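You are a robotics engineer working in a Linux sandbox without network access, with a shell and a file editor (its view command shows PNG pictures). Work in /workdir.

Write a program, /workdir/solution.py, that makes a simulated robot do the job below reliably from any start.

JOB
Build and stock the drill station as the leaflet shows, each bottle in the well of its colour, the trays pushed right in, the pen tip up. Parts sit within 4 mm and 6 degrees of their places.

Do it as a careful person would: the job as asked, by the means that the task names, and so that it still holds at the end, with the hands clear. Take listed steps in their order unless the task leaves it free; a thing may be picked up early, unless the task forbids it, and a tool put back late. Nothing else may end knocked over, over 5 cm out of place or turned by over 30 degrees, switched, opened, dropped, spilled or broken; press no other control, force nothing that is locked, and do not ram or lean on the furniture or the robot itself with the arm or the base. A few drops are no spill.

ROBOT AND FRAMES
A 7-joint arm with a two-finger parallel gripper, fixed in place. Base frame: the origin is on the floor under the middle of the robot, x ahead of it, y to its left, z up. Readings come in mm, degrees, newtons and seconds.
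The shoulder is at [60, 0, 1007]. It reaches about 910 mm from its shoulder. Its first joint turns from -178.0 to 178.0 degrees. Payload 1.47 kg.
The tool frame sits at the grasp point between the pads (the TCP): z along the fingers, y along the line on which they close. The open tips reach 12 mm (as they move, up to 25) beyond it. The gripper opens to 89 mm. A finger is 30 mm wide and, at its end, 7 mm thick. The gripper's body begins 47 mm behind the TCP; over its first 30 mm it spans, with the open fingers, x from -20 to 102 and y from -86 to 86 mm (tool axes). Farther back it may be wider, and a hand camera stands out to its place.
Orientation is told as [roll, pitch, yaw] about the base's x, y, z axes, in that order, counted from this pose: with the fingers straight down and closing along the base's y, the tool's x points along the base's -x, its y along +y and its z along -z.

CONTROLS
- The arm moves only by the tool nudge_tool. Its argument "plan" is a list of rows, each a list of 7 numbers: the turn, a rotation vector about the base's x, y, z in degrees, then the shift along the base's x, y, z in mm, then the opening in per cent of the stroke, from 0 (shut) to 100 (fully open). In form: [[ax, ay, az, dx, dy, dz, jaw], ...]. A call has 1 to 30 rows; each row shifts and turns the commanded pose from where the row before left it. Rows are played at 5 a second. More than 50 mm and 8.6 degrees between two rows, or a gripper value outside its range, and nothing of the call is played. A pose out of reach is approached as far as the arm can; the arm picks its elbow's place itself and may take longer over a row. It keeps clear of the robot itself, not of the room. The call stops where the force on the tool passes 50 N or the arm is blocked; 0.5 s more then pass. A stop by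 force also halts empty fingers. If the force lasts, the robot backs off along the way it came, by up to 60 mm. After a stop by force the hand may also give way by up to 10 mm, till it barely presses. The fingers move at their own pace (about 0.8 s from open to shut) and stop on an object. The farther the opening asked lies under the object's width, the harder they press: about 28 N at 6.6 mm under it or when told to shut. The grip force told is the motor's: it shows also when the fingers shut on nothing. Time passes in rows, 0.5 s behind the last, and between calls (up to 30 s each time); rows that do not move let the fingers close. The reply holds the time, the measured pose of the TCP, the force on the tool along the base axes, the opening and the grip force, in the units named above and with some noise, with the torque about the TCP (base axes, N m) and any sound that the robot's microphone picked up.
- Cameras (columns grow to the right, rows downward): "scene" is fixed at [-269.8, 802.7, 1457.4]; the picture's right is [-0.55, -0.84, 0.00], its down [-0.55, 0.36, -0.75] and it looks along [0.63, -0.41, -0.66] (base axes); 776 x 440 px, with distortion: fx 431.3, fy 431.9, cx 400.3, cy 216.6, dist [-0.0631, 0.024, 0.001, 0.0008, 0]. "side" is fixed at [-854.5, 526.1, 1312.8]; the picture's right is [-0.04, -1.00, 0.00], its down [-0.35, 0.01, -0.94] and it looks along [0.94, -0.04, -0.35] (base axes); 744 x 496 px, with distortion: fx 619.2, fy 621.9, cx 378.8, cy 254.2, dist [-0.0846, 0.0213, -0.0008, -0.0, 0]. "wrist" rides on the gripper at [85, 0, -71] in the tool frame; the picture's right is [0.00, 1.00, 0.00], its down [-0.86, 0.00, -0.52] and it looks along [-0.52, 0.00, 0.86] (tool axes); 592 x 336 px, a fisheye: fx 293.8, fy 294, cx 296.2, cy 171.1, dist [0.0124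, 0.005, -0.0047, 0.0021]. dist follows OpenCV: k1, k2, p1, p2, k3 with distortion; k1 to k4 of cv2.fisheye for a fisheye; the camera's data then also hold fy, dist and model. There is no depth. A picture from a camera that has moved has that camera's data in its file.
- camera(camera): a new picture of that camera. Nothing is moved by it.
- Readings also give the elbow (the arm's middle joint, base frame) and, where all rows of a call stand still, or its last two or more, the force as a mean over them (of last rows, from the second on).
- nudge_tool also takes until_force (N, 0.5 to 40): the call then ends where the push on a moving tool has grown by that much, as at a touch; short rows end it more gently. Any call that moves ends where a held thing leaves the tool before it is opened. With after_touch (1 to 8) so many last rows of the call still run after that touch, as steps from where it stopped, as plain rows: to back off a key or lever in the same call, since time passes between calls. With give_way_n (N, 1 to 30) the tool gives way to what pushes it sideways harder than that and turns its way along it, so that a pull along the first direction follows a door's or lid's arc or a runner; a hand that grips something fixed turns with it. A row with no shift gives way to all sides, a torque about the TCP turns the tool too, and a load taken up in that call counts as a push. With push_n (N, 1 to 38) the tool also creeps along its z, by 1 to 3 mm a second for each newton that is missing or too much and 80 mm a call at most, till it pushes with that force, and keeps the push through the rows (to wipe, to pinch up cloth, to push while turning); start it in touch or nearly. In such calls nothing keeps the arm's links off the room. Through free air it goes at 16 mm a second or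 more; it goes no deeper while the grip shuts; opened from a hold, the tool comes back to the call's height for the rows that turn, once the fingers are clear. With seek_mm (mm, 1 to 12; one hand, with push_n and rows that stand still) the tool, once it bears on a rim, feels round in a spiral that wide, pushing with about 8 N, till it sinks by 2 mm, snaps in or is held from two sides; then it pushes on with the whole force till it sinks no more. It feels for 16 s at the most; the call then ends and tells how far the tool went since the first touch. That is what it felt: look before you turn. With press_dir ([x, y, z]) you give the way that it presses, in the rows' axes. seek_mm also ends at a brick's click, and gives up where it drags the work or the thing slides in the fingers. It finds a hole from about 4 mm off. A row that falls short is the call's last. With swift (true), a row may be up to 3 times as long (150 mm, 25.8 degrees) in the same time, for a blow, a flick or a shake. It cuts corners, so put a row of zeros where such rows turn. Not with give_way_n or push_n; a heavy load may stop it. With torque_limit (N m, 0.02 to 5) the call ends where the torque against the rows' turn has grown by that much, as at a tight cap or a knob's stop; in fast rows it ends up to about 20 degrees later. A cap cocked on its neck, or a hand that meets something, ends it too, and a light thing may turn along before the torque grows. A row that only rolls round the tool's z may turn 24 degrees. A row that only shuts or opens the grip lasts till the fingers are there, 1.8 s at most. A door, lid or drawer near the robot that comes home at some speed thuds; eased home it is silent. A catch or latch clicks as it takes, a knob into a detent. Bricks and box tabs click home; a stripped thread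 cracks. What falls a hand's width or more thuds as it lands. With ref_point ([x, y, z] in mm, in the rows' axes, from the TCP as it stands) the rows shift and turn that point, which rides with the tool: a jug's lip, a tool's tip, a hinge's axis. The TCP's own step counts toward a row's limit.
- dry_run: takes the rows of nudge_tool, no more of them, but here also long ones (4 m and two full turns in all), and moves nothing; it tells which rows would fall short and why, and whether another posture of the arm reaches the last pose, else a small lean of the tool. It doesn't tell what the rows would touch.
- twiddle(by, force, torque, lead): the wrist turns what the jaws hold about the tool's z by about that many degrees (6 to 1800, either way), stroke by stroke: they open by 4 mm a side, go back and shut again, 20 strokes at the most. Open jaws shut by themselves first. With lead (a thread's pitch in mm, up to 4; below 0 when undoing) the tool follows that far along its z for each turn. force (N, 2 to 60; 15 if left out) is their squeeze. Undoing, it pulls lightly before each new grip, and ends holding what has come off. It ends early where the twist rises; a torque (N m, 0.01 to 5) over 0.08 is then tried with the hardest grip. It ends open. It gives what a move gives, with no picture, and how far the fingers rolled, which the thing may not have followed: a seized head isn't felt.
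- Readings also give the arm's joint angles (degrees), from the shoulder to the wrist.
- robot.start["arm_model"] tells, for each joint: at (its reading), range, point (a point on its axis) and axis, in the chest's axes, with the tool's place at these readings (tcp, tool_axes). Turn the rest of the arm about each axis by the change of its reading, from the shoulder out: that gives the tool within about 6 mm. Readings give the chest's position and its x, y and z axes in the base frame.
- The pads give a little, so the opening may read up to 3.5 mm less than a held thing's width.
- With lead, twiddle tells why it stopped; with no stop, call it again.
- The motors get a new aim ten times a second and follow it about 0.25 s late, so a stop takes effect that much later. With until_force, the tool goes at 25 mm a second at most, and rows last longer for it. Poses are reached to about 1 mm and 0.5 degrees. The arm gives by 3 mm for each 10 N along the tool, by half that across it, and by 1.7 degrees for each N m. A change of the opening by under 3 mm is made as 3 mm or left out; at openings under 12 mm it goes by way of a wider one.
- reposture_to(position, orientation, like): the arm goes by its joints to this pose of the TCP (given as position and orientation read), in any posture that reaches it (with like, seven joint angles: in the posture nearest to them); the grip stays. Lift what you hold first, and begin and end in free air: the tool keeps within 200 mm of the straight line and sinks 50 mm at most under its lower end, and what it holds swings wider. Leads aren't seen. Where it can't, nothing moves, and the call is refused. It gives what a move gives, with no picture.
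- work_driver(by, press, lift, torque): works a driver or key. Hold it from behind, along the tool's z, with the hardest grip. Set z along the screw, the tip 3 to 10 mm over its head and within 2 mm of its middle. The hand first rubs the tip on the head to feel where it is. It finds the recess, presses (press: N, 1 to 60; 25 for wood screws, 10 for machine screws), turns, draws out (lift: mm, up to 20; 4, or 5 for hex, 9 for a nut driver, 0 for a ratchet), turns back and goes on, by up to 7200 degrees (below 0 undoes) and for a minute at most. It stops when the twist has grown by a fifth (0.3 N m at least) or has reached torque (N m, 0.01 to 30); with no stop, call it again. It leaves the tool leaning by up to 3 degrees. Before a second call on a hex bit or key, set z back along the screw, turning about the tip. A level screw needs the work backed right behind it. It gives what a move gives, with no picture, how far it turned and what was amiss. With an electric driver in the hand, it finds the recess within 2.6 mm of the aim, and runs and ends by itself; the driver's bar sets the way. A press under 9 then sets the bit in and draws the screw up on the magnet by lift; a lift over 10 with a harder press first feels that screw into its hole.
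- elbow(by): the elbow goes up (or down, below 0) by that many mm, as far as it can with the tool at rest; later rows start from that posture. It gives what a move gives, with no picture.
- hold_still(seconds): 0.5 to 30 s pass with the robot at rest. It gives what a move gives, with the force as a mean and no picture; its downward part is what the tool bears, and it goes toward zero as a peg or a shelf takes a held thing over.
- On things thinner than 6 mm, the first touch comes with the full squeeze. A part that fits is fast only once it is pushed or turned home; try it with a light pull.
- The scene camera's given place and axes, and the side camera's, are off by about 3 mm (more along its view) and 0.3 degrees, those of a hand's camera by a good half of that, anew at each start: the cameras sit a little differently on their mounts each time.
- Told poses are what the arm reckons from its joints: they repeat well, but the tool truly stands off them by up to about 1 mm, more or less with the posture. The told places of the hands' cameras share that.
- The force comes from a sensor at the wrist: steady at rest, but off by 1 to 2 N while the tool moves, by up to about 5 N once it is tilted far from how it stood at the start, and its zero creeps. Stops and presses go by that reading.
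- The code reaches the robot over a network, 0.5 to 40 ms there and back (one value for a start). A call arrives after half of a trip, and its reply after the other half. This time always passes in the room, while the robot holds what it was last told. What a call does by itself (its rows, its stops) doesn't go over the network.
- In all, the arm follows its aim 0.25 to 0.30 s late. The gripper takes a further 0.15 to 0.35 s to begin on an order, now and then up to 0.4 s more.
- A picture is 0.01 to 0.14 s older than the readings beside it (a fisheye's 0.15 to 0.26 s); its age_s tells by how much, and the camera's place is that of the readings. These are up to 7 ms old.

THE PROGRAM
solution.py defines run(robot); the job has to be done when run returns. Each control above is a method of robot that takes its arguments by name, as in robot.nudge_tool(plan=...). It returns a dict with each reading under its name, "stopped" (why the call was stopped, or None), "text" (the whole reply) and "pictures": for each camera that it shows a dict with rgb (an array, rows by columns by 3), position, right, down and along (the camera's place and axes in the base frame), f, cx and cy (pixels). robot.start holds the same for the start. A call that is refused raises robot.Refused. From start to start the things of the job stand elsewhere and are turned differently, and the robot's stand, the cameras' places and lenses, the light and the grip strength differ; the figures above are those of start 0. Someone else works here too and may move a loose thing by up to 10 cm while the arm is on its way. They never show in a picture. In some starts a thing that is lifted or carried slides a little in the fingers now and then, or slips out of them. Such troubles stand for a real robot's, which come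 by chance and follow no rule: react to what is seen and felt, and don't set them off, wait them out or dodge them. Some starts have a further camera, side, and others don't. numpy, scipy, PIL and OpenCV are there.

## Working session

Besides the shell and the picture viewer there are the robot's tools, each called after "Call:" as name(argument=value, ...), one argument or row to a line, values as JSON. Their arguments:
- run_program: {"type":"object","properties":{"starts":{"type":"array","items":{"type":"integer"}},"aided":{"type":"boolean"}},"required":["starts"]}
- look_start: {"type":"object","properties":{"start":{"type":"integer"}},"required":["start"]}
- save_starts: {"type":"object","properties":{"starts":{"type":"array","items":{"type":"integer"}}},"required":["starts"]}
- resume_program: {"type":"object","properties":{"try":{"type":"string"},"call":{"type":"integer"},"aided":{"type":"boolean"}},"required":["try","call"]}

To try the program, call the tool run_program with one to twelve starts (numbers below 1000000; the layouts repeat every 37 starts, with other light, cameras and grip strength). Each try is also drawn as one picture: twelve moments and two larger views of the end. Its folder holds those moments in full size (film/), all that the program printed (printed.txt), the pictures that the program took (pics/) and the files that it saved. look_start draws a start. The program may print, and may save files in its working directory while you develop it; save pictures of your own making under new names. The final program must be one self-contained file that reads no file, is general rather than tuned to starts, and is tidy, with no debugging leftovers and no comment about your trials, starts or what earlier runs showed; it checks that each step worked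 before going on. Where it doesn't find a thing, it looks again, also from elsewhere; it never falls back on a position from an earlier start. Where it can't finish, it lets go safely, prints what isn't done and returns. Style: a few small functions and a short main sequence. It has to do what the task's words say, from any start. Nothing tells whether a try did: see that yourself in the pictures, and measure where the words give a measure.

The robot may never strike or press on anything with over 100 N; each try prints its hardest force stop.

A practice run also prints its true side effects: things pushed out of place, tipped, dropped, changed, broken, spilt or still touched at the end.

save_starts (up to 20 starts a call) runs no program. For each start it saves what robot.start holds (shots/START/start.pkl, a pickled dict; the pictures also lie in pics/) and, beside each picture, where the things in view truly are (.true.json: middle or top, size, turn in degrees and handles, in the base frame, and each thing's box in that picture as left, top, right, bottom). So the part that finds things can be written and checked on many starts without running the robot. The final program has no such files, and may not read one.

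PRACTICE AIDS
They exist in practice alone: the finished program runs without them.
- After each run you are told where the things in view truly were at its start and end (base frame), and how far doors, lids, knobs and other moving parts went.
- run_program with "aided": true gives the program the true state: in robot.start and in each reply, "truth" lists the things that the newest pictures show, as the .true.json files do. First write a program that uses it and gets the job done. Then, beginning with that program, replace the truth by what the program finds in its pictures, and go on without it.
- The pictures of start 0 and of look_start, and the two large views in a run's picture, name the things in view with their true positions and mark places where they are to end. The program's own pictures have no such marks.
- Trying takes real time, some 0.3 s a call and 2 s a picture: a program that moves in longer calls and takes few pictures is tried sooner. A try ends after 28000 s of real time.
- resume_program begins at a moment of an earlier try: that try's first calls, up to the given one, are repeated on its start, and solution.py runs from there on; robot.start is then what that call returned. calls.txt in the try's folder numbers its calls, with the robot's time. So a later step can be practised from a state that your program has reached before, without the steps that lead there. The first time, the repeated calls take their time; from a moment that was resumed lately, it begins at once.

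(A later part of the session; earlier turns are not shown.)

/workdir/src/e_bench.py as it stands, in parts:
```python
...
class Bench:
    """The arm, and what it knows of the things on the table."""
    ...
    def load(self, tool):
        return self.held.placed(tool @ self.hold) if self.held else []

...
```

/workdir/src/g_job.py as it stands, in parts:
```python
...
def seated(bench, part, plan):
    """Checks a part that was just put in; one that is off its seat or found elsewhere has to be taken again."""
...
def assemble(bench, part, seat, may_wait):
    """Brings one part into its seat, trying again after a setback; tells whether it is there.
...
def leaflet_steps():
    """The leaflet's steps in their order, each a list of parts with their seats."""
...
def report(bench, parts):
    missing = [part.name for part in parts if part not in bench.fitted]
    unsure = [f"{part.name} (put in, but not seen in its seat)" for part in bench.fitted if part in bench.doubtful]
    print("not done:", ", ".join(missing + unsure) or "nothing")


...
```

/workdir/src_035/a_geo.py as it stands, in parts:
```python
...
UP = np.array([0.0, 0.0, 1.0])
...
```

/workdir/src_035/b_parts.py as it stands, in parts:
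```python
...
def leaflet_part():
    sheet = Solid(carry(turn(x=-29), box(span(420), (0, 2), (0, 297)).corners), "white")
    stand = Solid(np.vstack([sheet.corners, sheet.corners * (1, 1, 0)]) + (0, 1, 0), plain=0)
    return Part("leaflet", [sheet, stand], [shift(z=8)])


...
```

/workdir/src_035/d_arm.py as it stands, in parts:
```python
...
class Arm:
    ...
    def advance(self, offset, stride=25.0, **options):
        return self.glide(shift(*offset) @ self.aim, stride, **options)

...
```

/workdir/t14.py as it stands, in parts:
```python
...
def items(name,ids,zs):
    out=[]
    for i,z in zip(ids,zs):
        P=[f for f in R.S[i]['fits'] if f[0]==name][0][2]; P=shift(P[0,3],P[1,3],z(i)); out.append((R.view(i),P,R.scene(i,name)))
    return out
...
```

```bash
cd /workdir; cat src/e_bench.py; cat src/z_debug.py; cat build.py
```

```text
# ---------------------------------------------------------------- the bench: what is where

SURE, SEEN, CONFIRMED = 0.62, 0.42, 0.24    # the agreement that ends a search; counts as found; as still there
TABLE_DROP = 267.0                      # about how far the table lies under the shoulder
TABLE = box(span(2400), span(2400), (-200, 0))
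WALLS = [box(span(200, end * 700), span(1600), (0, 800)) for end in (-1, 1)]     # the table may end at a wall
COLUMN = turned([(60, -600), (60, 60)])
# where on the table to look (from the base's middle), from how far, and the hand's spin and lean
SURVEY_LOOKS = (((-330, -30, 390, 0, 15), (-400, -40, 330, 70, 10), (340, -10, 400, 0, 15), (390, -40, 340, -70, 10),
                 (290, 50, 330, 0, 25)),
                ((-300, 60, 420, 40, 25), (-330, -130, 380, -30, 10), (330, -130, 380, 30, 10),
                 (330, 80, 400, -40, 25)))
# the same from where a part was lost, with the half width of the area to search
SEARCH_LOOKS = ((150, ((0, 0, 300, 80, 0), (0, 0, 320, 0, 35), (0, 0, 300, -80, 0))),
                (250, ((0, 100, 380, 0, 35), (0, -100, 380, 0, 0))),
                (420, ((-230, 0, 400, 0, 20), (230, 0, 400, 0, 20), (-230, 0, 350, 60, 5), (230, 0, 350, -60, 5))))


class Bench:
    """The arm, and what it knows of the things on the table."""

    def __init__(self, robot):
        self.arm, self.base, self.rack = Arm(robot), base_part(), rack_part()
        self.things, self.mount, self.balance = [self.base], np.eye(4), np.ones(3)
        self.held = self.hold = None    # the part in the fingers and its pose in the tool frame
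        self.fitted = []                # the parts that are in their seats
        self.doubtful = []              # those of them that no picture has shown to be right in
        self.shunned = []               # the room that the wrist was bound for when the arm met something
        self.barred = []                # the postures to which no way was found

    @property
    def table(self):
        return self.base.pose @ shift(z=-BASE_HEIGHT)

    @property
    def headroom(self):
        """How high loose things stand over the table; any of them may have been moved."""
        loose = [thing for thing in self.things if thing.grips and not thing.slots and thing not in self.fitted]
        return MAT + 2 + max((np.ptp(thing.corners[:, 2]) for thing in loose), default=50)

    def scene(self, *without):
        return [piece for thing in self.things if thing.pose is not None and thing not in without + (self.held,)
                for piece in thing.placed()]

    def obstacles(self, *without, headroom=0.0):
        square = self.table
        if self.rack.pose is not None:  # it stands squarer on the table than the base does
            square[:3, :3] = self.rack.pose[:3, :3]
        room = [(TABLE, self.table @ shift(z=headroom)), (COLUMN, shift(*self.arm.shoulder))]
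        return self.scene(*without) + room + [(wall, square) for wall in WALLS] + self.shunned

    def load(self, tool):
        return self.held.placed(tool @ self.hold) if self.held else []

    def snap(self):
        self.arm.rest()                 # the picture lags behind the arm
        picture = self.arm.robot.camera(camera="wrist")["pictures"]["wrist"]
        view = View(picture, hand_at(self.arm.tool, self.arm.opening)[:6])
        view.correct(self.mount, self.balance)
        return view

    def room(self, joints, obstacles):
        """How far the hand, the wrist and the load keep from the obstacles in this posture."""
        tool = self.arm.forward(joints)[0]
        return clearance(hand_at(tool, self.arm.opening) + self.arm.links(joints) + self.load(tool), obstacles)

    def strides(self, start, end):
        """The postures on the way between two. A load goes in short steps, so that it is not flung if it slips."""
        offset, rotation = difference(self.arm.forward(start)[0], self.arm.forward(end)[0])
        laden = max(norm(offset) / 40, norm(rotation) / 25) if self.held else 0
        return list(np.linspace(start, end, 2 + int(max(abs(end - start)[[0, 4, 5]].max() / 75, laden)))[1:])

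    def route(self, end):
        """Postures that lead to the end clear of everything, the arm raised no more than need be."""
        start, obstacles = self.arm.joints, self.obstacles(headroom=self.headroom)
        margin = min(15, self.room(start, obstacles) - 3, self.room(end, obstacles) - 3)

        def free(a, b):
            count = int(abs(b - a) @ [0.5, 0.5, 0.3, 0.4, 0.2, 0.2, 0.1]) + 3
            return all(self.room(joints, obstacles) > margin for joints in np.linspace(a, b, count)[1:])

        for detour in self.arm.detours(start, end, haven=carry(self.table, 250 * UP)):
            legs = list(zip([start] + detour, detour + [end]))
            if all(free(*leg) for leg in legs):
                return [joints for leg in legs for joints in self.strides(*leg)]
        raise Barred("no free way")

    def swing(self, joints, tool=None):
        stopped = self.arm.swing(joints, tool)
        self.check_load(stopped)
        if stopped:
            self.shunned += self.arm.links(joints)[:1]
        self.check(stopped)

    def travel(self, tool, joints):
        """Goes to a posture; where the way is barred, straight up first and straight down at the end."""
        arm = self.arm
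        for lift in (0, 80, 160):
            high = shift(z=lift) @ tool
            end = arm.solve(high, joints) if lift else None
            try:
                for via in self.route(joints if end is None else end)[:-1]:
                    self.swing(via)
                if end is None:
                    return self.swing(joints, tool)
                self.swing(end, high)
                return self.check(arm.glide(tool))
            except Barred:
                self.check(arm.advance(80 * UP * (arm.tool[2, 3] < arm.shoulder[2] + 100)))
        self.shunned, self.barred = [], self.barred + [joints]
        raise Barred("the arm finds no way")

    def attainable(self, joints):
        return all(abs(joints - barred).max() > 12 for barred in self.barred)

    def check_load(self, stopped=None):
        if self.held and stopped:
            self.arm.grip(0)            # fingers that have lost their load take a moment to shut
        if self.held and self.arm.opening < 2.5:
            raise Setback(f"the {self.held.name} slipped out of the fingers")

    def check(self, stopped):
        """Raises if the load is gone or a move in free air was stopped."""
        self.check_load(stopped)
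        if stopped:
            raise Setback(f"a move was stopped: {stopped}")

    def look(self, point, distance, spin=0, lean=20):
        """Views of a point: one, or none if it is out of reach. Spin 0 has the base's length across the picture."""
        arm = self.arm
        bearing, heading = arm.bearing(point), np.degrees(np.arctan2(*self.base.pose[1::-1, 1]))
        for tilt in sorted(range(0, 56, 5), key=lambda tilt: abs(tilt - lean)):
            tool = turn(z=bearing) @ turn(y=-tilt) @ turn(z=heading - bearing + spin + 180) @ DOWN
            tool[:3, 3] = point - tool[:3, :3] @ (CAMERA + distance * GAZE)
            joints = arm.solve(tool, arm.postures(tool)[0])
            if joints is not None and clearance(hand_at(tool, STROKE) + arm.links(joints),
                                                self.obstacles(headroom=self.headroom)) > 20:
                try:
                    self.travel(tool, joints)
                except Barred:
                    break
                if not self.held and arm.jaw < STROKE:
                    arm.grip(STROKE)
                return [self.snap()]
        return []

    def vacant(self, part, pose, *holder):
        """Tells whether the other things leave the part room at this pose. It may reach into the base's hollows."""
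        sunk = any(solid.gap(carry(inv(at) @ pose, part.middle)[None]) < 0 for solid, at in self.scene(part)[:1])
        solids = part.placed(pose) + part.placed(shift(z=4) @ pose)     # there is no room under what lies on a mat
        return not sunk and clearance(solids, self.scene(part, self.base, *holder)) > -2.5

    def credit(self, part, pose, views):
        """The most that a lost part's agreement counts for: it has to show twice, and to be possible."""
        local, middle = inv(self.base.pose) @ pose, carry(pose, part.middle)
        socketed = local[2, 2] > 0.97 and any(norm(local[:2, 3] - mark.centre[:2]) < 8 for mark in self.base.marks)
        if not socketed and clearance(part.placed(pose), self.base.placed()) < -4:
            return 0.0
        if sum(norm(middle - mirage) < 15 for mirage in part.mirages) > 1:
            return 0.0
        return sorted(agreement(part, pose, [view], self.scene(part)) for view in views)[-2:][0] + 0.2

    def likeliest(self, part, guesses, views, spread, *holder):
        """The best fit from guesses that are off by up to spread, and how well it agrees."""
        scene, reaches = self.scene(part), NARROW if spread[0] < 25 else WIDE
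        found = [settle(part, guess, views, scene, spread, 0.04, reaches) for guess in guesses]
        found += [settle(part, part.end_for_end(pose), views, scene, spread, 0.04, reaches)
                  for pose, _ in sorted(found, key=score_of)[-2:]]
        found = [(pose, score if part.last_seen is None else min(score, self.credit(part, pose, views)))
                 for pose, score in found if score > SEEN and self.vacant(part, pose, *holder)]
        return max(found + [(None, 0)], key=score_of)

    def guesses(self, part, rests, views, area, size, cell, count):
        for rest in rests:
            poses = candidates(part, rest, views, area, size, cell)
            yield from islice((pose for pose in poses if self.vacant(part, pose)), count)

    def grounded(self, part, pose, views):
        """The pose refitted at the height of the table or a mat, if it is about there."""
        height = carry(inv(self.table) @ pose, part.corners)[:, 2].min()
        above = min(height, height - MAT, key=abs)
        if above > 4:
            return pose
        return fit(part, shift(z=-above) @ pose, views, self.scene(part), (8, 8, 0.01, 0.01, 0.01, 5))[0]

    def search(self, part, views, area, size, cell=2.0):
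        """Finds a part in the rack or within an area of the table; its pose is None if it is not seen there."""
        slots = [] if self.rack.pose is None else [self.rack.pose @ shift(end * slot) @ turn(z=spin)
                                                   for slot in part.slots for end in (-1, 1) for spin in (0, 180)]
        slots = [slot for slot in slots if self.vacant(part, slot, self.rack)]
        pose, score = self.likeliest(part, slots, views, (10, 10, 0.5), self.rack)
        if score > SEEN:
            part.pose, part.berth = pose, pose if part.berth is None else part.berth
            return True
        guesses = self.guesses(part, part.rests, views, area, size, cell, int(2 * cell))
        pose, score = self.likeliest(part, guesses, views, [5 * cell] * 3)
        sure = score > SURE or score > SEEN and hollow_shows(part, pose, views, self.scene(part))
        if not sure and part.last_seen is not None and len(views) > 1:
            rough = chain(self.guesses(part, part.tumbles(), views, area, size, 3.0, 1), part.jolts() * 2)
            guesses = [grope(part, guess, views, self.scene(part)) for guess in rough]
            guesses += [part.overturned(pose)] if score > SEEN and part.hollow else []
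            askew, better = self.likeliest(part, guesses, views, (5, 5, 5), self.rack)
            if better > max(score, SEEN) + 0.08:
                pose, score = askew, better
        part.pose = None if score < SEEN else self.grounded(part, pose, views) if cell < 4 else pose
        return part.pose is not None


def measure_base(bench):
    """Measures the base and the hand camera from close by; returns the views, or none if the base is not there."""
    base = bench.base
    views = [view for how in ((330, 0, 20), (270, 90, 0), (270, -90, 0), (260, 0, 0))
             for view in bench.look(base.pose[:3, 3], *how)]
    if len(views) < 2:
        return []
    base.pose, _ = fit(base, base.pose, views[:1], [], (30, 30, 10, 0.01, 0.01, 10), reaches=(12, 8, 5))
    base.pose, mount = calibrate(base, views)
    for view in views:
        view.correct(mount, np.ones(3))
    if agreement(base, base.pose, views, []) < 0.6:
        return []
    bench.mount, bench.balance = mount, colour_cast(base, views)
    for view in views:
        view.correct(bench.mount, bench.balance)
    return views


def find_base(bench, views):
    """Finds the base in these views or, failing that, by looking round; returns close views of it."""
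    base, foot = bench.base, shift(*bench.arm.shoulder) @ shift(z=-TABLE_DROP)
    for bearing in (30, -10, 70, 30):
        if bench.search(base, views, foot @ shift(400), (450, 800), cell=4.0):
            close = measure_base(bench)
            if close:
                return close
        base.pose = foot @ turn(z=bearing) @ shift(450, 0, BASE_HEIGHT) @ turn(z=-90)
        views = [view for view in views if view.hand] + bench.look(base.pose[:3, 3], 450)
    raise Setback("the base was not found")


def survey(bench, parts):
    """Finds the base, the leaflet behind it, and the rack and the parts on both sides of it."""
    first = [View(picture) for picture in bench.arm.robot.start["pictures"].values()]
    views, leaflet = find_base(bench, first), leaflet_part()
    fixed = [view for view in first if view.lens["model"] != "fisheye"]
    for view in fixed:
        view.correct(np.eye(4), colour_cast(bench.base, [view]))
    things = sorted([bench.rack] + parts, key=lambda thing: -thing.solids[0].radius)
    bench.things += [leaflet] + things
    bench.search(leaflet, fixed + views, bench.table @ shift(0, 280), (450, 200), cell=6.0)
    for looks in SURVEY_LOOKS:
        views += [view for x, y, *how in looks for view in bench.look(carry(bench.table, np.array([x, y, 0])), *how)]
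        missing = [thing for thing in things if thing.pose is None]
        if all([bench.search(thing, views, bench.table @ shift(0, -40), (620, 240)) for thing in missing]):
            return


def track_base(bench, views, lost=False):
    """Brings the base's pose, and that of all that stands in it, up to date; tells whether it was seen."""
    base, before = bench.base, bench.base.pose
    scene, guesses = bench.scene(base) + bench.load(bench.arm.tool), around(before, 6)
    if lost:
        scene, guesses = [], candidates(base, base.rests[0], views, bench.table, (130, 130), 3)[:6]
    pose, score = best_fit(base, guesses, views, scene, (4, 4, 0.3, 0.01, 0.01, 2), 0.6)
    if score > SEEN:
        for thing in bench.fitted + [base]:
            thing.pose = pose @ inv(before) @ thing.pose
    return score > SEEN


def look_round(bench, part, near):
    """Searches for a part near a point, and then further off."""
    views, area = [], shift(*near[:2] - bench.table[:2, 3]) @ bench.table
    for size, looks in SEARCH_LOOKS:
        views += [view for x, y, *how in looks for view in bench.look(carry(area, np.array([x, y, 0])), *how)]
        if views and bench.search(part, views, area, (size, min(size, 320))):
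            return True
    return False


def find_again(bench, part):
    """Looks for a part whose place is not known; one that turns up far from where it was lost gets a closer look."""
    near = bench.table[:3, 3] if part.last_seen is None else part.last_seen
    if not look_round(bench, part, near):
        print(f"the {part.name} was not found")
        part.mirages.clear()
        return False
    found = carry(part.pose, part.middle)
    return norm((found - near)[:2]) < 110 or look_round(bench, part.lose(), found)




# ================= development hooks
import pickle, sys, traceback
_L = open("log.txt", "w"); _S = []; _B = [None]; _T = [0.0]
def log(*a):
    _L.write("%6.1f " % _T[0] + " ".join(str(x) for x in a) + "\n"); _L.flush()
def r1(v, n=1): return np.round(np.asarray(v, float), n).tolist()
def loc(P):
    b = _B[0].base.pose
    return r1((inv(b) @ P)[:3, 3]) if b is not None else r1(P[:3, 3])
_note = Arm.note
def note(self, reply, aim=None):
    _T[0] = reply["time_s"]; self.reply = reply
    t = reply["text"]
    for line in t.split("\n"):
        if any(k in line.lower() for k in ("sound", "heard", "thud", "click", "seek", "short", "left the")): log("   TEXT", line[:250])
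    return _note(self, reply, aim)
Arm.note = note
def _wrap_move(name):
    f = getattr(Arm, name)
    def g(self, *a, **k):
        before = self.tool
        r = f(self, *a, **k)
        tool = a[0] if name == "glide" else (a[1] if len(a) > 1 else None)
        e = difference(inv(_B[0].base.pose) @ tool, inv(_B[0].base.pose) @ self.tool) if tool is not None else ([], [])
        log("  ", name, loc(self.tool), "err", r1(e[0]), r1(e[1]), "F", r1(self.force), "w", self.opening,
            "J" + str(r1(self.joints, 0)) + (" dJ %.0f" % abs(self.joints - a[0]).max()) if name == "swing" else "J%d,%d" % (self.joints[4], self.joints[6]), k.get("until_force", ""), (r or "").replace("stopped in row", "STOP")[:60].split(": the force on the tool changed")[0])
        return r
    setattr(Arm, name, g)
_wrap_move("glide"); _wrap_move("swing")
_grip = Arm.grip
def grip(self, o):
    _grip(self, o); log("   grip", round(o, 1), "->", self.opening, self.reply["grasp_force"], "F", r1(self.force))
Arm.grip = grip
_init = Bench.__init__
def init(self, robot):
    _init(self, robot); _B[0] = self
    pickle.dump({k: robot.start[k] for k in ("arm_model", "chest position")}, open("start.pkl", "wb"))
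Bench.__init__ = init
_snap = Bench.snap
def snap(self):
    v = _snap(self); v.n = len(_S)
    _S.append(dict(tool=self.arm.tool, opening=self.arm.opening, mount=self.mount, balance=self.balance, held=self.held and self.held.name, hold=self.hold,
                   poses={t.name: t.pose for t in self.things}, cam={k: x for k, x in v.lens.items() if k != "rgb"}, fits=[], why=sys._getframe(1).f_code.co_name))
    pickle.dump(_S, open("states.pkl", "wb"))
    return v
Bench.snap = snap
_fit = fit
def fit(part, guess, views, *a, **k):
    pose, score = _fit(part, guess, views, *a, **k)
    who = sys._getframe(1).f_code.co_name
    if who == "best_fit": who = sys._getframe(2).f_code.co_name.replace("sighted", "misfit")
    if who not in ("search", "settle", "grounded", "calibrate", "<listcomp>", "<genexpr>", "<lambda>") and hasattr(views[0], "n"):
        b = _B[0].base.pose; d = difference(inv(b) @ guess @ shift(*part.middle), inv(b) @ pose @ shift(*part.middle))
        if who != "tried" or sys._getframe(2).f_code.co_name == "regauge" and (not _S[views[-1].n]["fits"] or score > max(f[3] for f in _S[views[-1].n]["fits"]) + .03): log(" fit", who, part.name, "pic", views[-1].n, "score %.2f" % score, "d", r1(d[0]), r1(d[1]))
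        _S[views[-1].n]["fits"].append((part.name, guess, pose, score))
    return pose, score
_settle = settle
def settle(part, guess, views, *a, **k):
    pose, score = _settle(part, guess, views, *a, **k)
    if sys._getframe(1).f_code.co_name == "pinpoint":
        b = _B[0].base.pose; d = difference(inv(b) @ guess @ shift(*part.middle), inv(b) @ pose @ shift(*part.middle))
        log(" fit take", part.name, "pic", views[-1].n, "score %.2f" % score, "d", r1(d[0]), r1(d[1]))
        _S[views[-1].n]["fits"].append((part.name, guess, pose, score))
    return pose, score
_search = Bench.search
def search(self, part, views, *a, **k):
    r = _search(self, part, views, *a, **k)
    log(" search", part.name, len(views), r and (loc(part.pose), "yaw %.0f tilt %.1f score %.2f" % (np.degrees(np.arctan2(*(inv(self.base.pose) @ part.pose)[1::-1, 1])) - 90,
        angle(part.pose[:3, 2], np.array([0, 0, 1.])), agreement(part, part.pose, views, self.scene(part)))))
    return r
Bench.search = search
_move = Planner.move
def move(self, seat):
    p = _move(self, seat); part = self.part
    if p: log("PLAN", part.name, "" if p.seat is seat else "PARK" + str(r1(p.goal[:3, 3], 0)) + "up%.1f" % p.goal[2, 2], "lean %.0f/%.0f cost %.1f w %.1f" % (lean(p.taking.tool), lean(p.placing.tool), p.cost, p.grip.width), r1(p.start, 0), r1(p.end, 0))
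    else: log("PLAN none", part.name)
    return p
Planner.move = move
_onward = Planner.onward
def onward(self, hold, seats):
    p = _onward(self, hold, seats)
    log("ONWARD", "final" if p.seat.final else "PARK", r1(p.goal[:3, 3]), "lean %.0f" % lean(p.placing.tool))
    return p
Planner.onward = onward
_raking = Planner.raking
def raking(self):
    r = _raking(self); log("RAKE", self.part.name, loc(r[0].tool), r[1], r1(self.station[:3, :3].T @ r[2])); return r
Planner.raking = raking
_misfit = misfit
def misfit(bench, part, seat):
    r = _misfit(bench, part, seat); log("MISFIT", part.name, r and round(r, 2), loc(part.pose)); return r
_call = None
_run0 = run
def run(robot):
    class Spy:
        def __getattr__(self, k): return getattr(robot, k)
        def camera(self, **k):
            r = robot.camera(**k); T = r.get("truth") or []; _TR.append(T); pickle.dump(_TR, open("truth.pkl", "wb")); return r
    _run0(Spy())
_TR = []
for _n in ("lower_in", "slide_in"):
    def _g(self, f=getattr(Lane, _n), n=_n):
        t = _T[0]; r = f(self); log("INSERT", n, r, "to go %.1f" % self.to_go(), "took %.0f" % (_T[0] - t)); return r
    setattr(Lane, _n, _g)
_sb = Setback.__init__
def sb(self, *a):
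    _sb(self, *a); log("SETBACK", *a)
Setback.__init__ = sb
_run = run
def run(robot):
    try:
        _run(robot)
    except Exception:
        log(traceback.format_exc()); print(traceback.format_exc()[-600:])
    b = _B[0]
    for t in b.things:
        if t.pose is not None: log("END", t.name, loc(t.pose))
    log("BASE", r1(b.base.pose[:3, 3]))
    pickle.dump(_S, open("states.pkl", "wb"))
import glob,sys
fs=sorted(glob.glob('/workdir/src/[a-y]_*.py'))+(['/workdir/src/z_debug.py'] if 'dev' in sys.argv else [])+[a for a in sys.argv[1:] if a.endswith('.py')]
s=''.join(open(f).read() for f in fs).rstrip()+'\n'
open('/workdir/solution.py','w').write(s); compile(s,'s','exec'); print(len(s.splitlines()),'lines')
```

```bash
cd /workdir; cat src/f_plan.py; python - <<'E'
import pickle
c=pickle.load(open('c1003.pkl','rb'))
print(type(c), c.keys() if hasattr(c,'keys') else c)
E
sed -n 1135,1175p runs/035_start1003/calls.txt; cat runs/035_start1003/printed.txt
```

```text
# ---------------------------------------------------------------- choosing how to take a part

@dataclass(eq=False)
class Seat:
    """Where a part is to go, in the station's frame."""
    pose: np.ndarray
    depth: float                # how far it slides in
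    way_out: tuple = (0, 0, 1)
    ride: float = 0.0           # how high over its seat it slides
    final: bool = True          # False where it is only set down
    proof: float = SURE         # the agreement that shows the part to be in; less where little of it can be seen

    def short_by(self, distance):
        """The shift, in the station's frame, of a part that still has so far to go."""
        return distance * np.array(self.way_out, float) + (0, 0, self.ride)


@dataclass(eq=False)
class Passage:
    """The hand's way between free air and a part: straight down from the hover, then along the lane."""
    tool: np.ndarray
    hover: np.ndarray
    postures: list              # (cost, joints at the hover), the easiest first
    opening: float

    @property
    def rise(self):
        return self.hover[2, 3] - self.tool[2, 3]


class Plan:
    """A grip with its two passages; goal is the seat's pose, or one that is alike."""

    def __init__(self, grip, seat, taking, placing, goal):
        self.grip, self.seat, self.taking, self.placing, self.goal = grip, seat, taking, placing, goal
        self.cost, self.start, self.end = min(
            ((grip.cost + first + second + abs(start - end) @ [1, 1, 1, 1, 2, 1, 0.5] / 120, start, end)
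             for (first, start), (second, end) in product(taking.postures, placing.postures)), key=first_of)


def lean(tool):
    return angle(tool[:3, 2], np.array([0, 0, -1]))


def alike(part, pose):
    """All poses in which the part looks as at this one."""
    return [pose @ turn(z=spin) for spin in range(0, 360, part.period or 15)]


class Planner:
    """Finds ways to move one part while all else stays where it is."""

    def __init__(self, bench, part):
        self.arm, self.part, self.station, self.known = bench.arm, part, bench.base.pose, {}
        self.scene, self.obstacles, self.attainable = bench.scene(part), bench.obstacles(part), bench.attainable
        self.roomy = self.scene + [(TABLE, bench.table @ shift(z=bench.headroom))]
        self.berth_free = part.berth is not None and bench.vacant(part, part.berth, bench.rack)

    def passage(self, grip, pose, lane=(0, 0, 0), gaps=(8, 4.5)):
        """The way to the part at a pose with this grip, or None. The fingers stand off by the wider gap if they can."""
        key = (np.round(pose @ grip.tool, 2) + 0).tobytes(), grip.width, gaps
            self.known[key] = self.sweep(grip, pose, np.array(lane), gaps)

    def sweep(self, grip, pose, lane, gaps):
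        arm, part, tool = self.arm, self.part, pose @ grip.tool
        if not arm.within_reach(tool):
            return None
        wide, narrow = (clearance(hand_at(tool, grip.width + 2 * gap), self.obstacles) for gap in gaps)
        gap, least = (gaps[0], wide) if wide > min(narrow, 4) - 0.5 else (gaps[1], narrow)
        steps = [share * lane for share in np.linspace(0, 1, 1 + int(norm(lane) / 20))[1:]]
        steps += [lane + (0, 0, height) for height in range(12, 220, 12)]
        tools, opening = [tool], grip.width + 2 * gap
        for step in steps:
            tools.insert(0, shift(*step) @ tool)
            hand = hand_at(tools[0], opening)
            least = min(least, clearance(hand, self.obstacles))
            if least < 0.8:
                return None
            if step[2] > 40 and min(clearance(hand, self.roomy + part.placed(pose)),
                                    clearance(part.placed(shift(*step) @ pose), self.roomy)) > 22:
                break
        cost, postures = lean(tool) / 10 + max(5 - least, 0) + (gaps[0] - gap) / 2, []
        for guess in arm.postures(tool):
            track = arm.follow(tools[:-1:2] + [tool], guess)
            if track and self.attainable(track[0]) and all(clearance(arm.links(j), self.obstacles) > 0 for j in track):
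                postures.append((cost + max(map(arm.strain, track)), track[0]))
        return Passage(tool, tools[0], sorted(postures, key=first_of), opening) if postures else None

    def promising(self, pairs):
        """Of (pose, grip) pairs, those with the hand from above, the easiest first."""
        def effort(pair):
            tool = pair[0] @ pair[1].tool
            return lean(tool) / 10 + abs(self.arm.roll(tool)) / 90 + pair[1].cost

        return sorted((pair for pair in pairs if lean(pair[0] @ pair[1].tool) < 58), key=effort)

    def takings(self, pose):
        """The grips that can get at the part at a pose, with their passages."""
        for _, grip in self.promising([(pose, grip) for grip in self.part.grips]):
            if passage := self.passage(grip, pose):
                yield grip, passage

    def way_in(self, grip, seat):
        """The best (passage, goal) that brings the part, held with this grip, into the seat, or None."""
        lane = self.station[:3, :3] @ seat.short_by(seat.depth + 8) * (seat.ride > 0)
        found = [(self.passage(grip, self.station @ goal, lane, (5, 3)), goal)
                 for goal, _ in self.promising([(goal, grip) for goal in alike(self.part, seat.pose)])]
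        return min(filter(first_of, found), key=lambda entry: entry[0].postures[0][0], default=None)

    def best(self, pose, seat, enough):
        """The best of the first few plans that move the part from a pose into a seat, or None."""
        plans = (Plan(grip, seat, taking, *placing)
                 for grip, taking in self.takings(pose) if (placing := self.way_in(grip, seat)))
        return min(islice(plans, enough), key=lambda plan: plan.cost, default=None)

    def spots(self, rest):
        """Free places before the base where the part could be set down, turned as in this pose."""
        rest = shift(z=-BASE_HEIGHT) @ self.part.resting(rest, MAT - 1 if rest[2, 2] > 0.99 else 0)
        yaws = sorted(range(-150, 181, 30), key=abs) if self.part.period or abs(rest[2, 2]) < 0.99 else [0]
        for y, yaw in product((-108, -135), yaws):
            poses = [shift(x, y) @ turn(z=yaw) @ rest for x in (30, 0, 60, -30, 90, -60, 120)]
            rooms = [clearance(self.part.placed(self.station @ pose), self.scene) // 5 for pose in poses]
            if max(rooms) > 0:
                yield Seat(poses[np.argmax(rooms)], 0, final=False)

    def stopovers(self):
        """Where the part would rest no less upright than it did: in the rack, or on the table."""
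        part = self.part
        if self.berth_free:
            yield Seat(inv(self.station) @ part.berth, TAB, final=False)
        for rest in part.rests[bool(part.slots):]:
            if rest[2, 2] > part.pose[2, 2] - 0.6:
                yield from self.spots(rest)

    def anywhere(self):
        return chain(self.stopovers(), self.spots(self.part.pose))

    def move(self, seat):
        """A plan that leads into the seat, to a stopover from which one does, or at least into the open; or None."""
        pose = self.part.pose
        direct = self.best(pose, seat, 6)
        if direct and direct.cost < 22:
            return direct
        choices = [(direct.cost, direct)] if direct else []
        for stopover in self.stopovers():
            onward = self.best(self.station @ stopover.pose, seat, 1)
            first = onward and self.best(pose, stopover, 3)
            if first:
                risk = max(-100 - carry(stopover.pose, self.part.middle)[1], 0) / 10     # near the table's edge
                choices.append(((first.cost + onward.cost) / 2 + 10 + risk, first))
        if choices:
            return min(choices, key=first_of)[1]
        return next(filter(None, (self.best(pose, stopover, 3) for stopover in self.anywhere())), None)

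    def onward(self, hold, seats):
        """A plan that brings the held part, as it now sits in the fingers, into one of the seats or sets it down."""
        arm = self.arm
        grip, here = Grip(inv(hold), arm.opening), Passage(arm.tool, arm.tool, [(0, arm.joints)], arm.opening)
        for seat in chain(seats, self.anywhere()):
            if placing := self.way_in(grip, seat):
                return Plan(grip, seat, here, *placing)
        raise Setback(f"the {self.part.name} cannot be put down as it is held")

    def rakes(self, way):
        """Ways for the shut hand to get behind the part or on its top: passage, point, bite and longest stroke."""
        part, corners = self.part, carry(self.part.pose, self.part.corners)
        top = corners[corners[:, 2] > corners[:, 2].max() - 1.5].mean(0)
        ends = carry(part.pose, np.outer([0.25, 1.75], part.middle))[:, :2]
        holds = [(np.r_[end, corners[:, 2].min() + 2], -way, -1.5, 120) for end in ends]
        # a round thing rolls out from under the tips, so its stroke is short
        holds += [(top - trail * way, UP, 1.2, 40 if part.period else 2 * trail) for trail in (4, 10)]
        for (point, out, bite, longest), tilt, spin in product(holds, (0, 20, 45), range(0, 360, 90)):
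            tool = turn(z=self.arm.bearing(top)) @ turn(y=-tilt) @ turn(z=spin) @ DOWN
            tips = carry(tool, np.vstack([finger.corners for finger in hand_solids(0)[:2]]))
            tips = tips[tips[:, 2] < tips[:, 2].min() + 0.5]
            tool = shift(*point - tips[tips @ way < (tips @ way).min() + 3].mean(0)) @ tool
            while clearance(hand_at(tool, 0), part.placed()) < 2:
                tool, point = shift(*out) @ tool, point + out
            if passage := self.passage(Grip(inv(part.pose) @ tool, 0), part.pose, gaps=(0, 0)):
                yield passage, point, bite, longest

    def strokes(self):
        """All ways to draw the part along without its hitting anything: cost, end pose, passage, bite and stroke."""
        part = self.part
        least = min(clearance(part.placed(), self.scene) - 1, 3)
        for way in (turn(z=heading)[:3, 0] for heading in range(0, 360, 30)):
            snagged = sum(at @ way > 0.75 for at in part.snags)
            for passage, point, bite, longest in self.rakes(way):
                for stroke in np.linspace(0, longest * way, 7)[1:]:
                    pose = part.dragged(point, stroke)
                    room = clearance(part.placed(pose), self.scene)
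                    if min(room, clearance(hand_at(shift(*stroke) @ passage.tool, 0), self.scene)) < least:
                        break
                    distance = norm((carry(pose, part.middle) - self.arm.shoulder)[:2])
                    remote = 0.2 * max(abs(distance - 450) - 100, 0)
                    cost = remote - min(room, 15) + bite + passage.postures[0][0] / 10 + 15 * snagged
                    yield cost, pose, passage, bite, stroke

    def raking(self):
        """The passage, bite and stroke by which the shut fingers best draw the part to where it can be gripped."""
        strokes = [] if self.part.racked else sorted(self.strokes(), key=first_of)
        if not strokes:
            raise Setback(f"the fingers cannot get at the {self.part.name}")
        return next((stroke for stroke in strokes if any(self.takings(stroke[1]))), strokes[0])[2:]


<class 'dict'> dict_keys(['base', 'mount', 'bal'])
1135 1509.0 s reposture_to
1136 1509.9 s reposture_to
1137 1510.7 s reposture_to
1138 1511.7 s reposture_to
1139 1512.6 s reposture_to
1140 1514.2 s reposture_to
1141 1515.0 s reposture_to
1142 1515.8 s reposture_to
1143 1516.6 s nudge_tool
1144 1516.7 s camera
1145 1518.0 s nudge_tool
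1146 1519.7 s reposture_to
1147 1521.6 s reposture_to
1148 1522.4 s nudge_tool
1149 1522.4 s camera
1150 1523.7 s nudge_tool
1151 1525.5 s nudge_tool
1152 1526.3 s nudge_tool
1153 1526.3 s camera
1154 1527.6 s nudge_tool
1155 1530.6 s nudge_tool
1156 1533.4 s nudge_tool
1157 1534.7 s nudge_tool
1158 1536.1 s nudge_tool
1159 1537.0 s nudge_tool
1160 1537.8 s nudge_tool
1161 1537.8 s camera
1162 1539.8 s reposture_to
1163 1541.2 s nudge_tool
1164 1542.0 s nudge_tool
1165 1542.0 s camera
1166 1543.3 s nudge_tool
the blue bottle has shifted in the fingers
the blue bottle has shifted in the fingers
the back slipped out of the fingers
the wax pot has shifted in the fingers
not done: nothing
```

```bash
cd /workdir; cat > mk_r1003.py <<'E'
import pickle,base64,zlib
from util import load
c=pickle.load(open('c1003.pkl','rb')); s0=load(1003%37)
st=dict(c,model={k:s0[k] for k in('arm_model','chest position')})
open('r.py','w').write(f'''
import base64, zlib, types
def _run(robot):
    st = pickle.loads(zlib.decompress(base64.b64decode({base64.b64encode(zlib.compress(pickle.dumps(st)))!r})))
    for k, v in st["model"].items(): robot.start.setdefault(k, v)
    bench, steps = Bench(robot), sum(leaflet_steps(), [])
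    bench.things += [p for p, _ in steps] + [bench.rack, leaflet_part()]
    bench.base.pose = st["base"]
    for p, seat in steps: p.pose = bench.base.pose @ seat.pose
    bench.arm.jaw = bench.arm.opening
    bench.mount, bench.balance = st["mount"], st["bal"]
    bench.fitted = [p for p, _ in steps]
    pot, seat = steps[-1]
    ok = seated(bench, pot, types.SimpleNamespace(seat=seat))
    print("seated at first:", ok)
    if not ok: print("assemble:", assemble(bench, pot, seat, False))
    bench.arm.advance(60 * UP)
    report(bench, [p for p, _ in steps])
''')
print({k:(v if k!='model' else '') for k,v in st.items()})
E
python mk_r1003.py; python build.py dev r.py; cat src/d_arm.py | sed -n 1,80p
```

```text
{'base': array([[ 6.76019562e-01,  7.36883676e-01, -3.74170922e-06,
         4.52879755e+02],
       [-7.36883676e-01,  6.76019562e-01, -8.75661535e-07,
         3.63719640e+02],
       [ 1.88420794e-06,  3.34916877e-06,  1.00000000e+00,
         7.61257125e+02],
       [ 0.00000000e+00,  0.00000000e+00,  0.00000000e+00,
         1.00000000e+00]]), 'mount': array([[ 9.99989479e-01,  5.39414215e-04,  4.55535357e-03,
        -4.50656052e-01],
       [-5.47572657e-04,  9.99998248e-01,  1.78989976e-03,
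         1.55937852e+00],
       [-4.55438009e-03, -1.79237531e-03,  9.99988022e-01,
        -5.88640518e-01],
       [ 0.00000000e+00,  0.00000000e+00,  0.00000000e+00,
         1.00000000e+00]]), 'bal': array([0.947651 , 0.994573 , 1.0646194], dtype=float32), 'model': ''}
1914 lines
# ---------------------------------------------------------------- the arm

STROKE = 89.0
CAMERA = np.array([85.0, 0.0, -71.0])
GAZE = unit(np.array([-0.4, 0.0, 0.92]))    # the middle of what the fingers leave free of the picture
LINK = box(span(96), span(96), span(96))
MARGINS = (9, 9, 9, 2, 9, 9, 9)             # how far each joint is to keep from the ends of its range


@lru_cache(maxsize=None)
def hand_solids(opening):
    """The fingers (six solids), the gripper's body, the camera and the wrist in the tool frame."""
    pad, tip = opening / 2, tip_reach(opening)
    profiles = [[(0, 0), (7, 0), (7, -10), (0, -10)], [(0, -10), (7, -10), (13, -16), (13, -36), (0, -36)],
                [(0, -36), (14, -36), (48, -62), (48, -76), (0, -76)]]
    fingers = [Solid([(x, side * (pad + y), tip + z) for y, z in profile for x in span(30)])
               for profile in profiles for side in (-1, 1)]
    body = Solid([(x * half, y, z) for half, z in ((25, -44), (40, -100), (43, -250))
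                  for x, y in product((-1, 1), span(100))])
    camera = Solid(carry(shift(96, 0, -82) @ turn(y=-31), box(span(44), span(46), span(44)).corners))
    return fingers + [body, box((-60, -30), span(40), (-125, -73)), box((24, 90), span(36), (-105, -60)), camera]


def hand_at(tool, opening):
    return [(solid, tool) for solid in hand_solids(round(min(max(opening, 0), STROKE)))]


class Arm:
    """The robot's controls, its last readings and its kinematics."""

    def __init__(self, robot):
        model, chest = robot.start["arm_model"], np.array(robot.start["chest position"])
        self.robot, self.jaw = robot, STROKE
        self.zero, self.limits = np.array(model["at"]), np.array(model["range"])
        self.pivots, self.axes = np.array(model["point"]) + chest, unit(np.array(model["axis"]))
        self.end = shift(*(model["tcp"] + chest))
        self.end[:3, :3] = Rotation.from_matrix(np.transpose(model["tool_axes"])).as_matrix()
        self.shoulder = self.pivots[1]
        self.note(robot.start)

    def note(self, reply, aim=None):
        """Takes in a reply; aim is the pose that the call was to end at."""
        self.tool = shift(*reply["position"])
        self.tool[:3, :3] = Rotation.from_euler("xyz", reply["orientation"], degrees=True).as_matrix() @ DOWN[:3, :3]
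        self.joints, self.force = np.array(reply["joint angles"]), np.array(reply["force"])
        self.opening = reply["gripper_width"]
        stopped = reply.get("stopped")
        arrived = aim is not None and not stopped and norm(aim[:3, 3] - self.tool[:3, 3]) < 8
        self.aim = aim if arrived else self.tool
        return stopped

    def forward(self, joints):
        """The tool's pose, and a point on each joint's axis and its direction."""
        moved, pivots, axes = np.eye(4), [], []
        for pivot, axis, degrees in zip(self.pivots, self.axes, joints - self.zero):
            pivots.append(carry(moved, pivot))
            axes.append(moved[:3, :3] @ axis)
            link = turn(*axis * degrees)
            link[:3, 3] = pivot - link[:3, :3] @ pivot
            moved = moved @ link
        return moved @ self.end, np.array(pivots), np.array(axes)

    def bearing(self, point):
        return np.degrees(np.arctan2(*(point - self.shoulder)[1::-1]))

    def roll(self, tool):
        """About where the last joint stands at this pose when the elbow is up."""
        upright = turn(z=-self.bearing(tool[:3, 3])) @ tool
        return -np.degrees(np.arctan2(upright[1, 0] + upright[0, 1], upright[0, 0] - upright[1, 1]))

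    def postures(self, tool):
        """First guesses for solve: the elbow up with the wrist straight, or flipped over either way."""
        roll = self.roll(tool)
        wrists = [(0, 55, roll)] + [(flip, -30, (roll - flip + 180) % 360 - 180) for flip in (140, -140)]
        wrists += [(0, 55, -np.sign(roll) * 170)] * bool(abs(roll) > 160)
        return [np.array([self.bearing(tool[:3, 3]), 15, 0, 110, *wrist]) for wrist in wrists]

    def within_reach(self, tool):
        return norm(carry(tool, np.array([0, 0, -247])) - self.shoulder) < 715
```

Call:
resume_program(
  try="035_start1003",
  call=1160,
  aided=true,
)

```text
start 1003: the program ran to its end; ended at 1598 s after 50 calls; force stops 0; side effects: none; picture: runs/036_start1003/film.png
truly, at the start (base frame, mm): station base middle [452.0, 363.0, 751.0], turned -47.0 degrees; railed tower side middle [642.0, 263.0, 806.0], turned -45.0 degrees; railed tower side middle [684.0, 221.0, 806.0], turned -45.0 degrees; tower back middle [732.0, 173.0, 801.0], turned -45.0 degrees; tower roof middle [564.0, 150.0, 756.0], turned -45.0 degrees; blue tower tray middle [329.0, 549.0, 752.0], turned -42.0 degrees; pink tower tray middle [142.0, 499.0, 752.0], turned 136.0 degrees; yellow tower tray middle [300.0, 669.0, 752.0], turned -135.0 degrees; teal tower tray middle [217.0, 386.0, 752.0], turned 68.0 degrees; red drill bottle middle [125.0, 679.0, 754.0], turned -125.0 degrees; orange drill bottle middle [625.0, -35.0, 771.0], turned -74.0 degrees; yellow drill bottle middle [207.0, 715.0, 771.0], turned -33.0 degrees; green drill bottle middle [608.0, 64.0, 771.0], turned -45.0 degrees; teal drill bottle middle [85.0, 541.0, 771.0], turned -109.0 degrees; blue drill bottle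 middle [735.0, 6.0, 754.0], turned -132.0 degrees; purple drill bottle middle [674.0, 128.0, 771.0], turned -148.0 degrees
truly, at the end (base frame, mm): station base middle [452.0, 363.0, 751.0], turned -47.0 degrees; railed tower side middle [426.0, 380.0, 806.0], turned -48.0 degrees; railed tower side middle [467.0, 336.0, 806.0], turned 132.0 degrees; tower back middle [486.0, 394.0, 802.0], turned -47.0 degrees; tower roof middle [447.0, 358.0, 866.0], turned -48.0 degrees; blue tower tray middle [438.0, 352.0, 779.0], turned -48.0 degrees; pink tower tray middle [439.0, 351.0, 800.0], turned -47.0 degrees; yellow tower tray middle [439.0, 352.0, 821.0], turned -47.0 degrees; teal tower tray middle [438.0, 351.0, 842.0], turned -47.0 degrees; red drill bottle middle [371.0, 453.0, 771.0], turned -163.0 degrees; orange drill bottle middle [403.0, 420.0, 771.0], turned -90.0 degrees; yellow drill bottle middle [505.0, 308.0, 771.0], turned -76.0 degrees; green drill bottle middle [536.0, 275.0, 771.0], turned -93.0 degrees; teal drill bottle middle [339.0, 424.0, 771.0], turned -153.0 degrees; blue drill bottle middle [369.0, 390.0, 771.0], turned 31.0 degrees; purple drill bottle middle [472.0, 278.0, 771.0], turned 180.0 degrees
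seated at first: False
assemble: True
not done: nothing
```

```bash
cd /workdir; grep -v "^ *[0-9.]* *\(swing\|   swing\)" runs/036_start1003/log.txt | cut -c1-170 | head -80
```

```text
1539.0  fit track_base base pic 0 score 0.88 d [0.1, 0.2, 0.1] [-0.0, -0.0, -0.0]
1539.0  fit misfit wax pot pic 0 score 0.28 d [-0.8, 1.0, -0.4] [0.0, -0.0, 0.0]
1539.0  fit misfit wax pot pic 0 score 0.15 d [-0.3, 0.7, -0.2] [0.0, -0.0, 0.0]
1539.0  fit misfit wax pot pic 0 score 0.16 d [-0.4, 0.5, -0.1] [0.1, -0.0, 0.0]
1539.0  fit misfit wax pot pic 0 score 0.15 d [-0.2, 4.6, -1.2] [-0.5, 0.0, -0.0]
1539.0  fit misfit wax pot pic 0 score 0.21 d [0.9, 2.4, -0.6] [-0.4, 0.2, 0.0]
1539.0  fit misfit wax pot pic 0 score 0.27 d [-2.3, 0.5, -0.2] [0.0, -0.1, 0.0]
1539.0  fit misfit wax pot pic 0 score 0.27 d [1.2, 2.1, -0.6] [-0.1, 0.1, 0.0]
1539.0  fit misfit wax pot pic 0 score 0.17 d [-1.0, 0.5, 0.1] [-0.1, -0.3, 0.0]
1539.0  fit misfit wax pot pic 0 score 0.07 d [-1.2, 2.4, -0.4] [0.0, -0.1, 0.0]
1539.0  fit misfit wax pot pic 0 score 0.13 d [0.8, -1.5, 0.4] [0.2, 0.1, 0.0]
1539.0  fit misfit wax pot pic 0 score 0.10 d [2.8, -1.3, 0.6] [0.2, 0.3, -0.0]
1539.0  fit misfit wax pot pic 0 score 0.09 d [1.6, -1.2, 0.4] [0.2, 0.3, 0.0]
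1539.0  fit misfit wax pot pic 0 score 0.14 d [-0.9, 0.8, -0.2] [0.0, 0.0, -0.0]
1539.0  fit misfit wax pot pic 0 score 0.39 d [-1.9, 0.2, -0.2] [-0.5, -0.2, 0.0]
1539.0  fit misfit wax pot pic 0 score 0.35 d [0.8, 1.4, -0.2] [-0.4, -0.2, 0.0]
1539.0  fit misfit wax pot pic 0 score 0.21 d [2.0, 0.8, -0.2] [0.2, 0.1, 0.0]
1539.0  fit misfit wax pot pic 0 score 0.13 d [-1.3, -1.2, 0.6] [0.1, 0.2, 0.0]
1539.0  fit misfit wax pot pic 0 score 0.17 d [1.3, -1.5, 0.3] [0.3, 0.1, -0.0]
1539.0  fit misfit wax pot pic 0 score 0.18 d [3.0, -1.1, 0.5] [0.3, 0.1, 0.0]
1539.0  fit misfit wax pot pic 0 score 0.15 d [1.9, -2.1, 0.6] [0.3, 0.1, 0.0]
1539.0  fit misfit wax pot pic 0 score 0.25 d [-0.1, 0.5, -0.1] [-0.2, -0.2, -0.0]
1539.0  fit misfit wax pot pic 0 score 0.31 d [0.6, 1.6, -0.1] [0.1, 0.1, -0.0]
1539.0  fit misfit wax pot pic 0 score 0.91 d [-4.5, -0.3, 0.4] [-0.3, -0.1, 0.0]
1539.0 MISFIT wax pot 4.93 [-4.5, 6.6, 113.9]
1543.0    grip 89.0 -> 88.8 0.0 F [0.3, -0.6, 0.0]
1543.8  fit track_base base pic 1 score 0.90 d [-0.5, -0.3, 0.0] [-0.0, -0.0, 0.0]
1543.8  fit misfit wax pot pic 1 score 0.40 d [0.5, -1.2, -0.1] [0.2, 0.0, 0.1]
1543.8  fit misfit wax pot pic 1 score 0.45 d [-0.4, -2.3, -0.1] [0.2, 0.2, 0.0]
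1543.8  fit misfit wax pot pic 1 score 0.39 d [-0.4, -2.4, -0.2] [0.3, 0.2, 0.0]
1543.8  fit misfit wax pot pic 1 score 0.27 d [-4.3, -0.6, -0.1] [0.2, 0.1, -0.2]
1543.8  fit misfit wax pot pic 1 score 0.21 d [-2.7, 1.1, 0.1] [-0.2, -0.2, -0.0]
1543.8  fit misfit wax pot pic 1 score 0.14 d [-1.1, 3.4, 0.5] [-0.3, -0.1, 0.0]
1543.8  fit misfit wax pot pic 1 score 0.10 d [-0.5, 2.3, 0.2] [-0.2, 0.2, 0.0]
1543.8  fit misfit wax pot pic 1 score 0.41 d [2.2, -6.5, -0.1] [0.3, 0.3, 0.0]
1543.8  fit misfit wax pot pic 1 score 0.42 d [0.7, -3.3, -0.1] [0.3, 0.2, 0.1]
1543.8  fit misfit wax pot pic 1 score 0.42 d [-2.8, -1.7, 0.0] [0.0, 0.0, 0.0]
1543.8  fit misfit wax pot pic 1 score 0.42 d [-2.3, 0.4, -0.2] [0.1, -0.6, 0.0]
1543.8  fit misfit wax pot pic 1 score 0.17 d [-1.7, -1.6, -0.3] [0.2, -0.0, 0.0]
1543.8  fit misfit wax pot pic 1 score 0.09 d [1.0, -0.3, 0.0] [0.0, 0.0, 0.0]
1543.8  fit misfit wax pot pic 1 score 0.86 d [-4.4, 5.7, 0.6] [0.0, -0.4, -0.1]
1543.8 MISFIT wax pot 5.14 [-4.3, 7.7, 114.1]
1548.0  fit track_base base pic 2 score 0.83 d [0.1, -0.5, -0.0] [-0.0, 0.0, 0.0]
1548.0  fit misfit wax pot pic 2 score 0.19 d [-1.0, -1.0, -0.6] [0.0, -0.0, -0.0]
1548.0  fit misfit wax pot pic 2 score 0.13 d [-1.1, -1.7, -0.8] [0.1, -0.0, -0.0]
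1548.0  fit misfit wax pot pic 2 score 0.21 d [-0.1, -0.1, -0.0] [0.0, 0.1, -0.0]
1548.0  fit misfit wax pot pic 2 score 0.07 d [0.2, -1.1, -0.3] [-0.0, -0.1, 0.0]
1548.0  fit misfit wax pot pic 2 score 0.12 d [2.1, -1.7, 0.0] [-0.2, 0.0, 0.0]
1548.0  fit misfit wax pot pic 2 score 0.25 d [-1.7, 5.5, 1.6] [-0.2, -0.2, -0.0]
1548.0  fit misfit wax pot pic 2 score 0.08 d [0.4, 1.2, 0.5] [-0.1, 0.0, 0.0]
1548.0  fit misfit wax pot pic 2 score 0.13 d [-1.6, -1.3, -0.6] [0.2, -0.0, 0.0]
1548.0  fit misfit wax pot pic 2 score 0.27 d [0.7, -6.2, -1.3] [0.1, -0.3, 0.0]
1548.0  fit misfit wax pot pic 2 score 0.31 d [-2.0, -4.6, -1.6] [0.0, -0.1, 0.0]
1548.0  fit misfit wax pot pic 2 score 0.17 d [-1.0, -1.7, -0.8] [0.1, -0.2, 0.0]
1548.0  fit misfit wax pot pic 2 score 0.06 d [-3.1, -1.9, -1.3] [0.2, -0.3, 0.0]
1548.0  fit misfit wax pot pic 2 score 0.12 d [1.4, 1.0, 0.7] [-0.2, 0.1, 0.0]
1548.0  fit misfit wax pot pic 2 score 0.86 d [-4.3, 5.2, 1.0] [0.0, -0.3, 0.1]
1548.0 MISFIT wax pot 5.12 [-4.2, 7.2, 114.5]
1554.4  fit track_base base pic 3 score 0.87 d [0.5, -0.1, 0.0] [-0.0, -0.0, -0.1]
1554.4  fit misfit wax pot pic 3 score 0.15 d [-0.1, -0.4, -0.2] [-0.0, -0.0, 0.0]
1554.4  fit misfit wax pot pic 3 score 0.14 d [0.6, 0.5, 0.1] [0.0, -0.0, -0.0]
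1554.4  fit misfit wax pot pic 3 score 0.26 d [0.8, -0.0, 0.0] [0.1, 0.1, -0.1]
1554.4  fit misfit wax pot pic 3 score 0.14 d [1.6, -1.1, -0.7] [0.3, -0.1, -0.1]
1554.4  fit misfit wax pot pic 3 score 0.14 d [-2.3, -3.2, -0.5] [0.3, 0.0, 0.0]
1554.4  fit misfit wax pot pic 3 score 0.11 d [0.4, -3.0, -0.9] [0.4, 0.3, -0.0]
1554.4  fit misfit wax pot pic 3 score 0.20 d [1.5, 5.6, 1.9] [-0.5, 0.2, -0.1]
1554.4  fit misfit wax pot pic 3 score 0.13 d [3.5, 0.9, -0.4] [0.2, 0.0, 0.0]
1554.4  fit misfit wax pot pic 3 score 0.16 d [1.5, -0.6, -0.6] [-0.2, 0.3, -0.0]
1554.4  fit misfit wax pot pic 3 score 0.17 d [0.3, -2.1, -0.5] [0.1, 0.3, -0.0]
1554.4  fit misfit wax pot pic 3 score 0.28 d [-0.0, -0.7, -0.2] [0.1, 0.1, 0.0]
1554.4  fit misfit wax pot pic 3 score 0.19 d [-2.2, -1.6, -0.3] [-0.0, -0.1, 0.1]
1554.4  fit misfit wax pot pic 3 score 0.17 d [-1.1, -3.3, -0.8] [0.4, -0.0, 0.0]
1554.4  fit misfit wax pot pic 3 score 0.81 d [-4.1, 4.7, 2.2] [-0.2, 0.1, 0.1]
1554.4 MISFIT wax pot 5.2 [-4.1, 6.6, 115.7]
1554.4 MISFIT wax pot 5.2 [-4.1, 6.6, 115.7]
1554.4 PLAN wax pot  lean 0/0 cost 1.7 w 32.4 [43.0, 14.0, 0.0, 100.0, 0.0, 66.0, 30.0] [43.0, 12.0, -0.0, 105.0, -0.0, 63.0, 120.0]
1556.8    grip 48.4 -> 48.7 0.2 F [-0.1, -0.6, 0.0]
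1560.9  fit take wax pot pic 4 score 0.82 d [-0.6, 1.7, -0.3] [-0.0, -0.0, -0.1]
1561.8    glide [-4.9, 8.1, 203.2] err [-0.3, -0.4, 0.1] [0.1, -0.0, -0.0] F [-0.2, -0.7, 0.1] w 48.7 J0,31  
1563.3    glide [-4.8, 8.3, 186.6] err [-0.3, -0.2, -0.2] [-0.0, 0.0, -0.0] F [0.0, -0.7, -0.1] w 48.7 J0,31 5 
```

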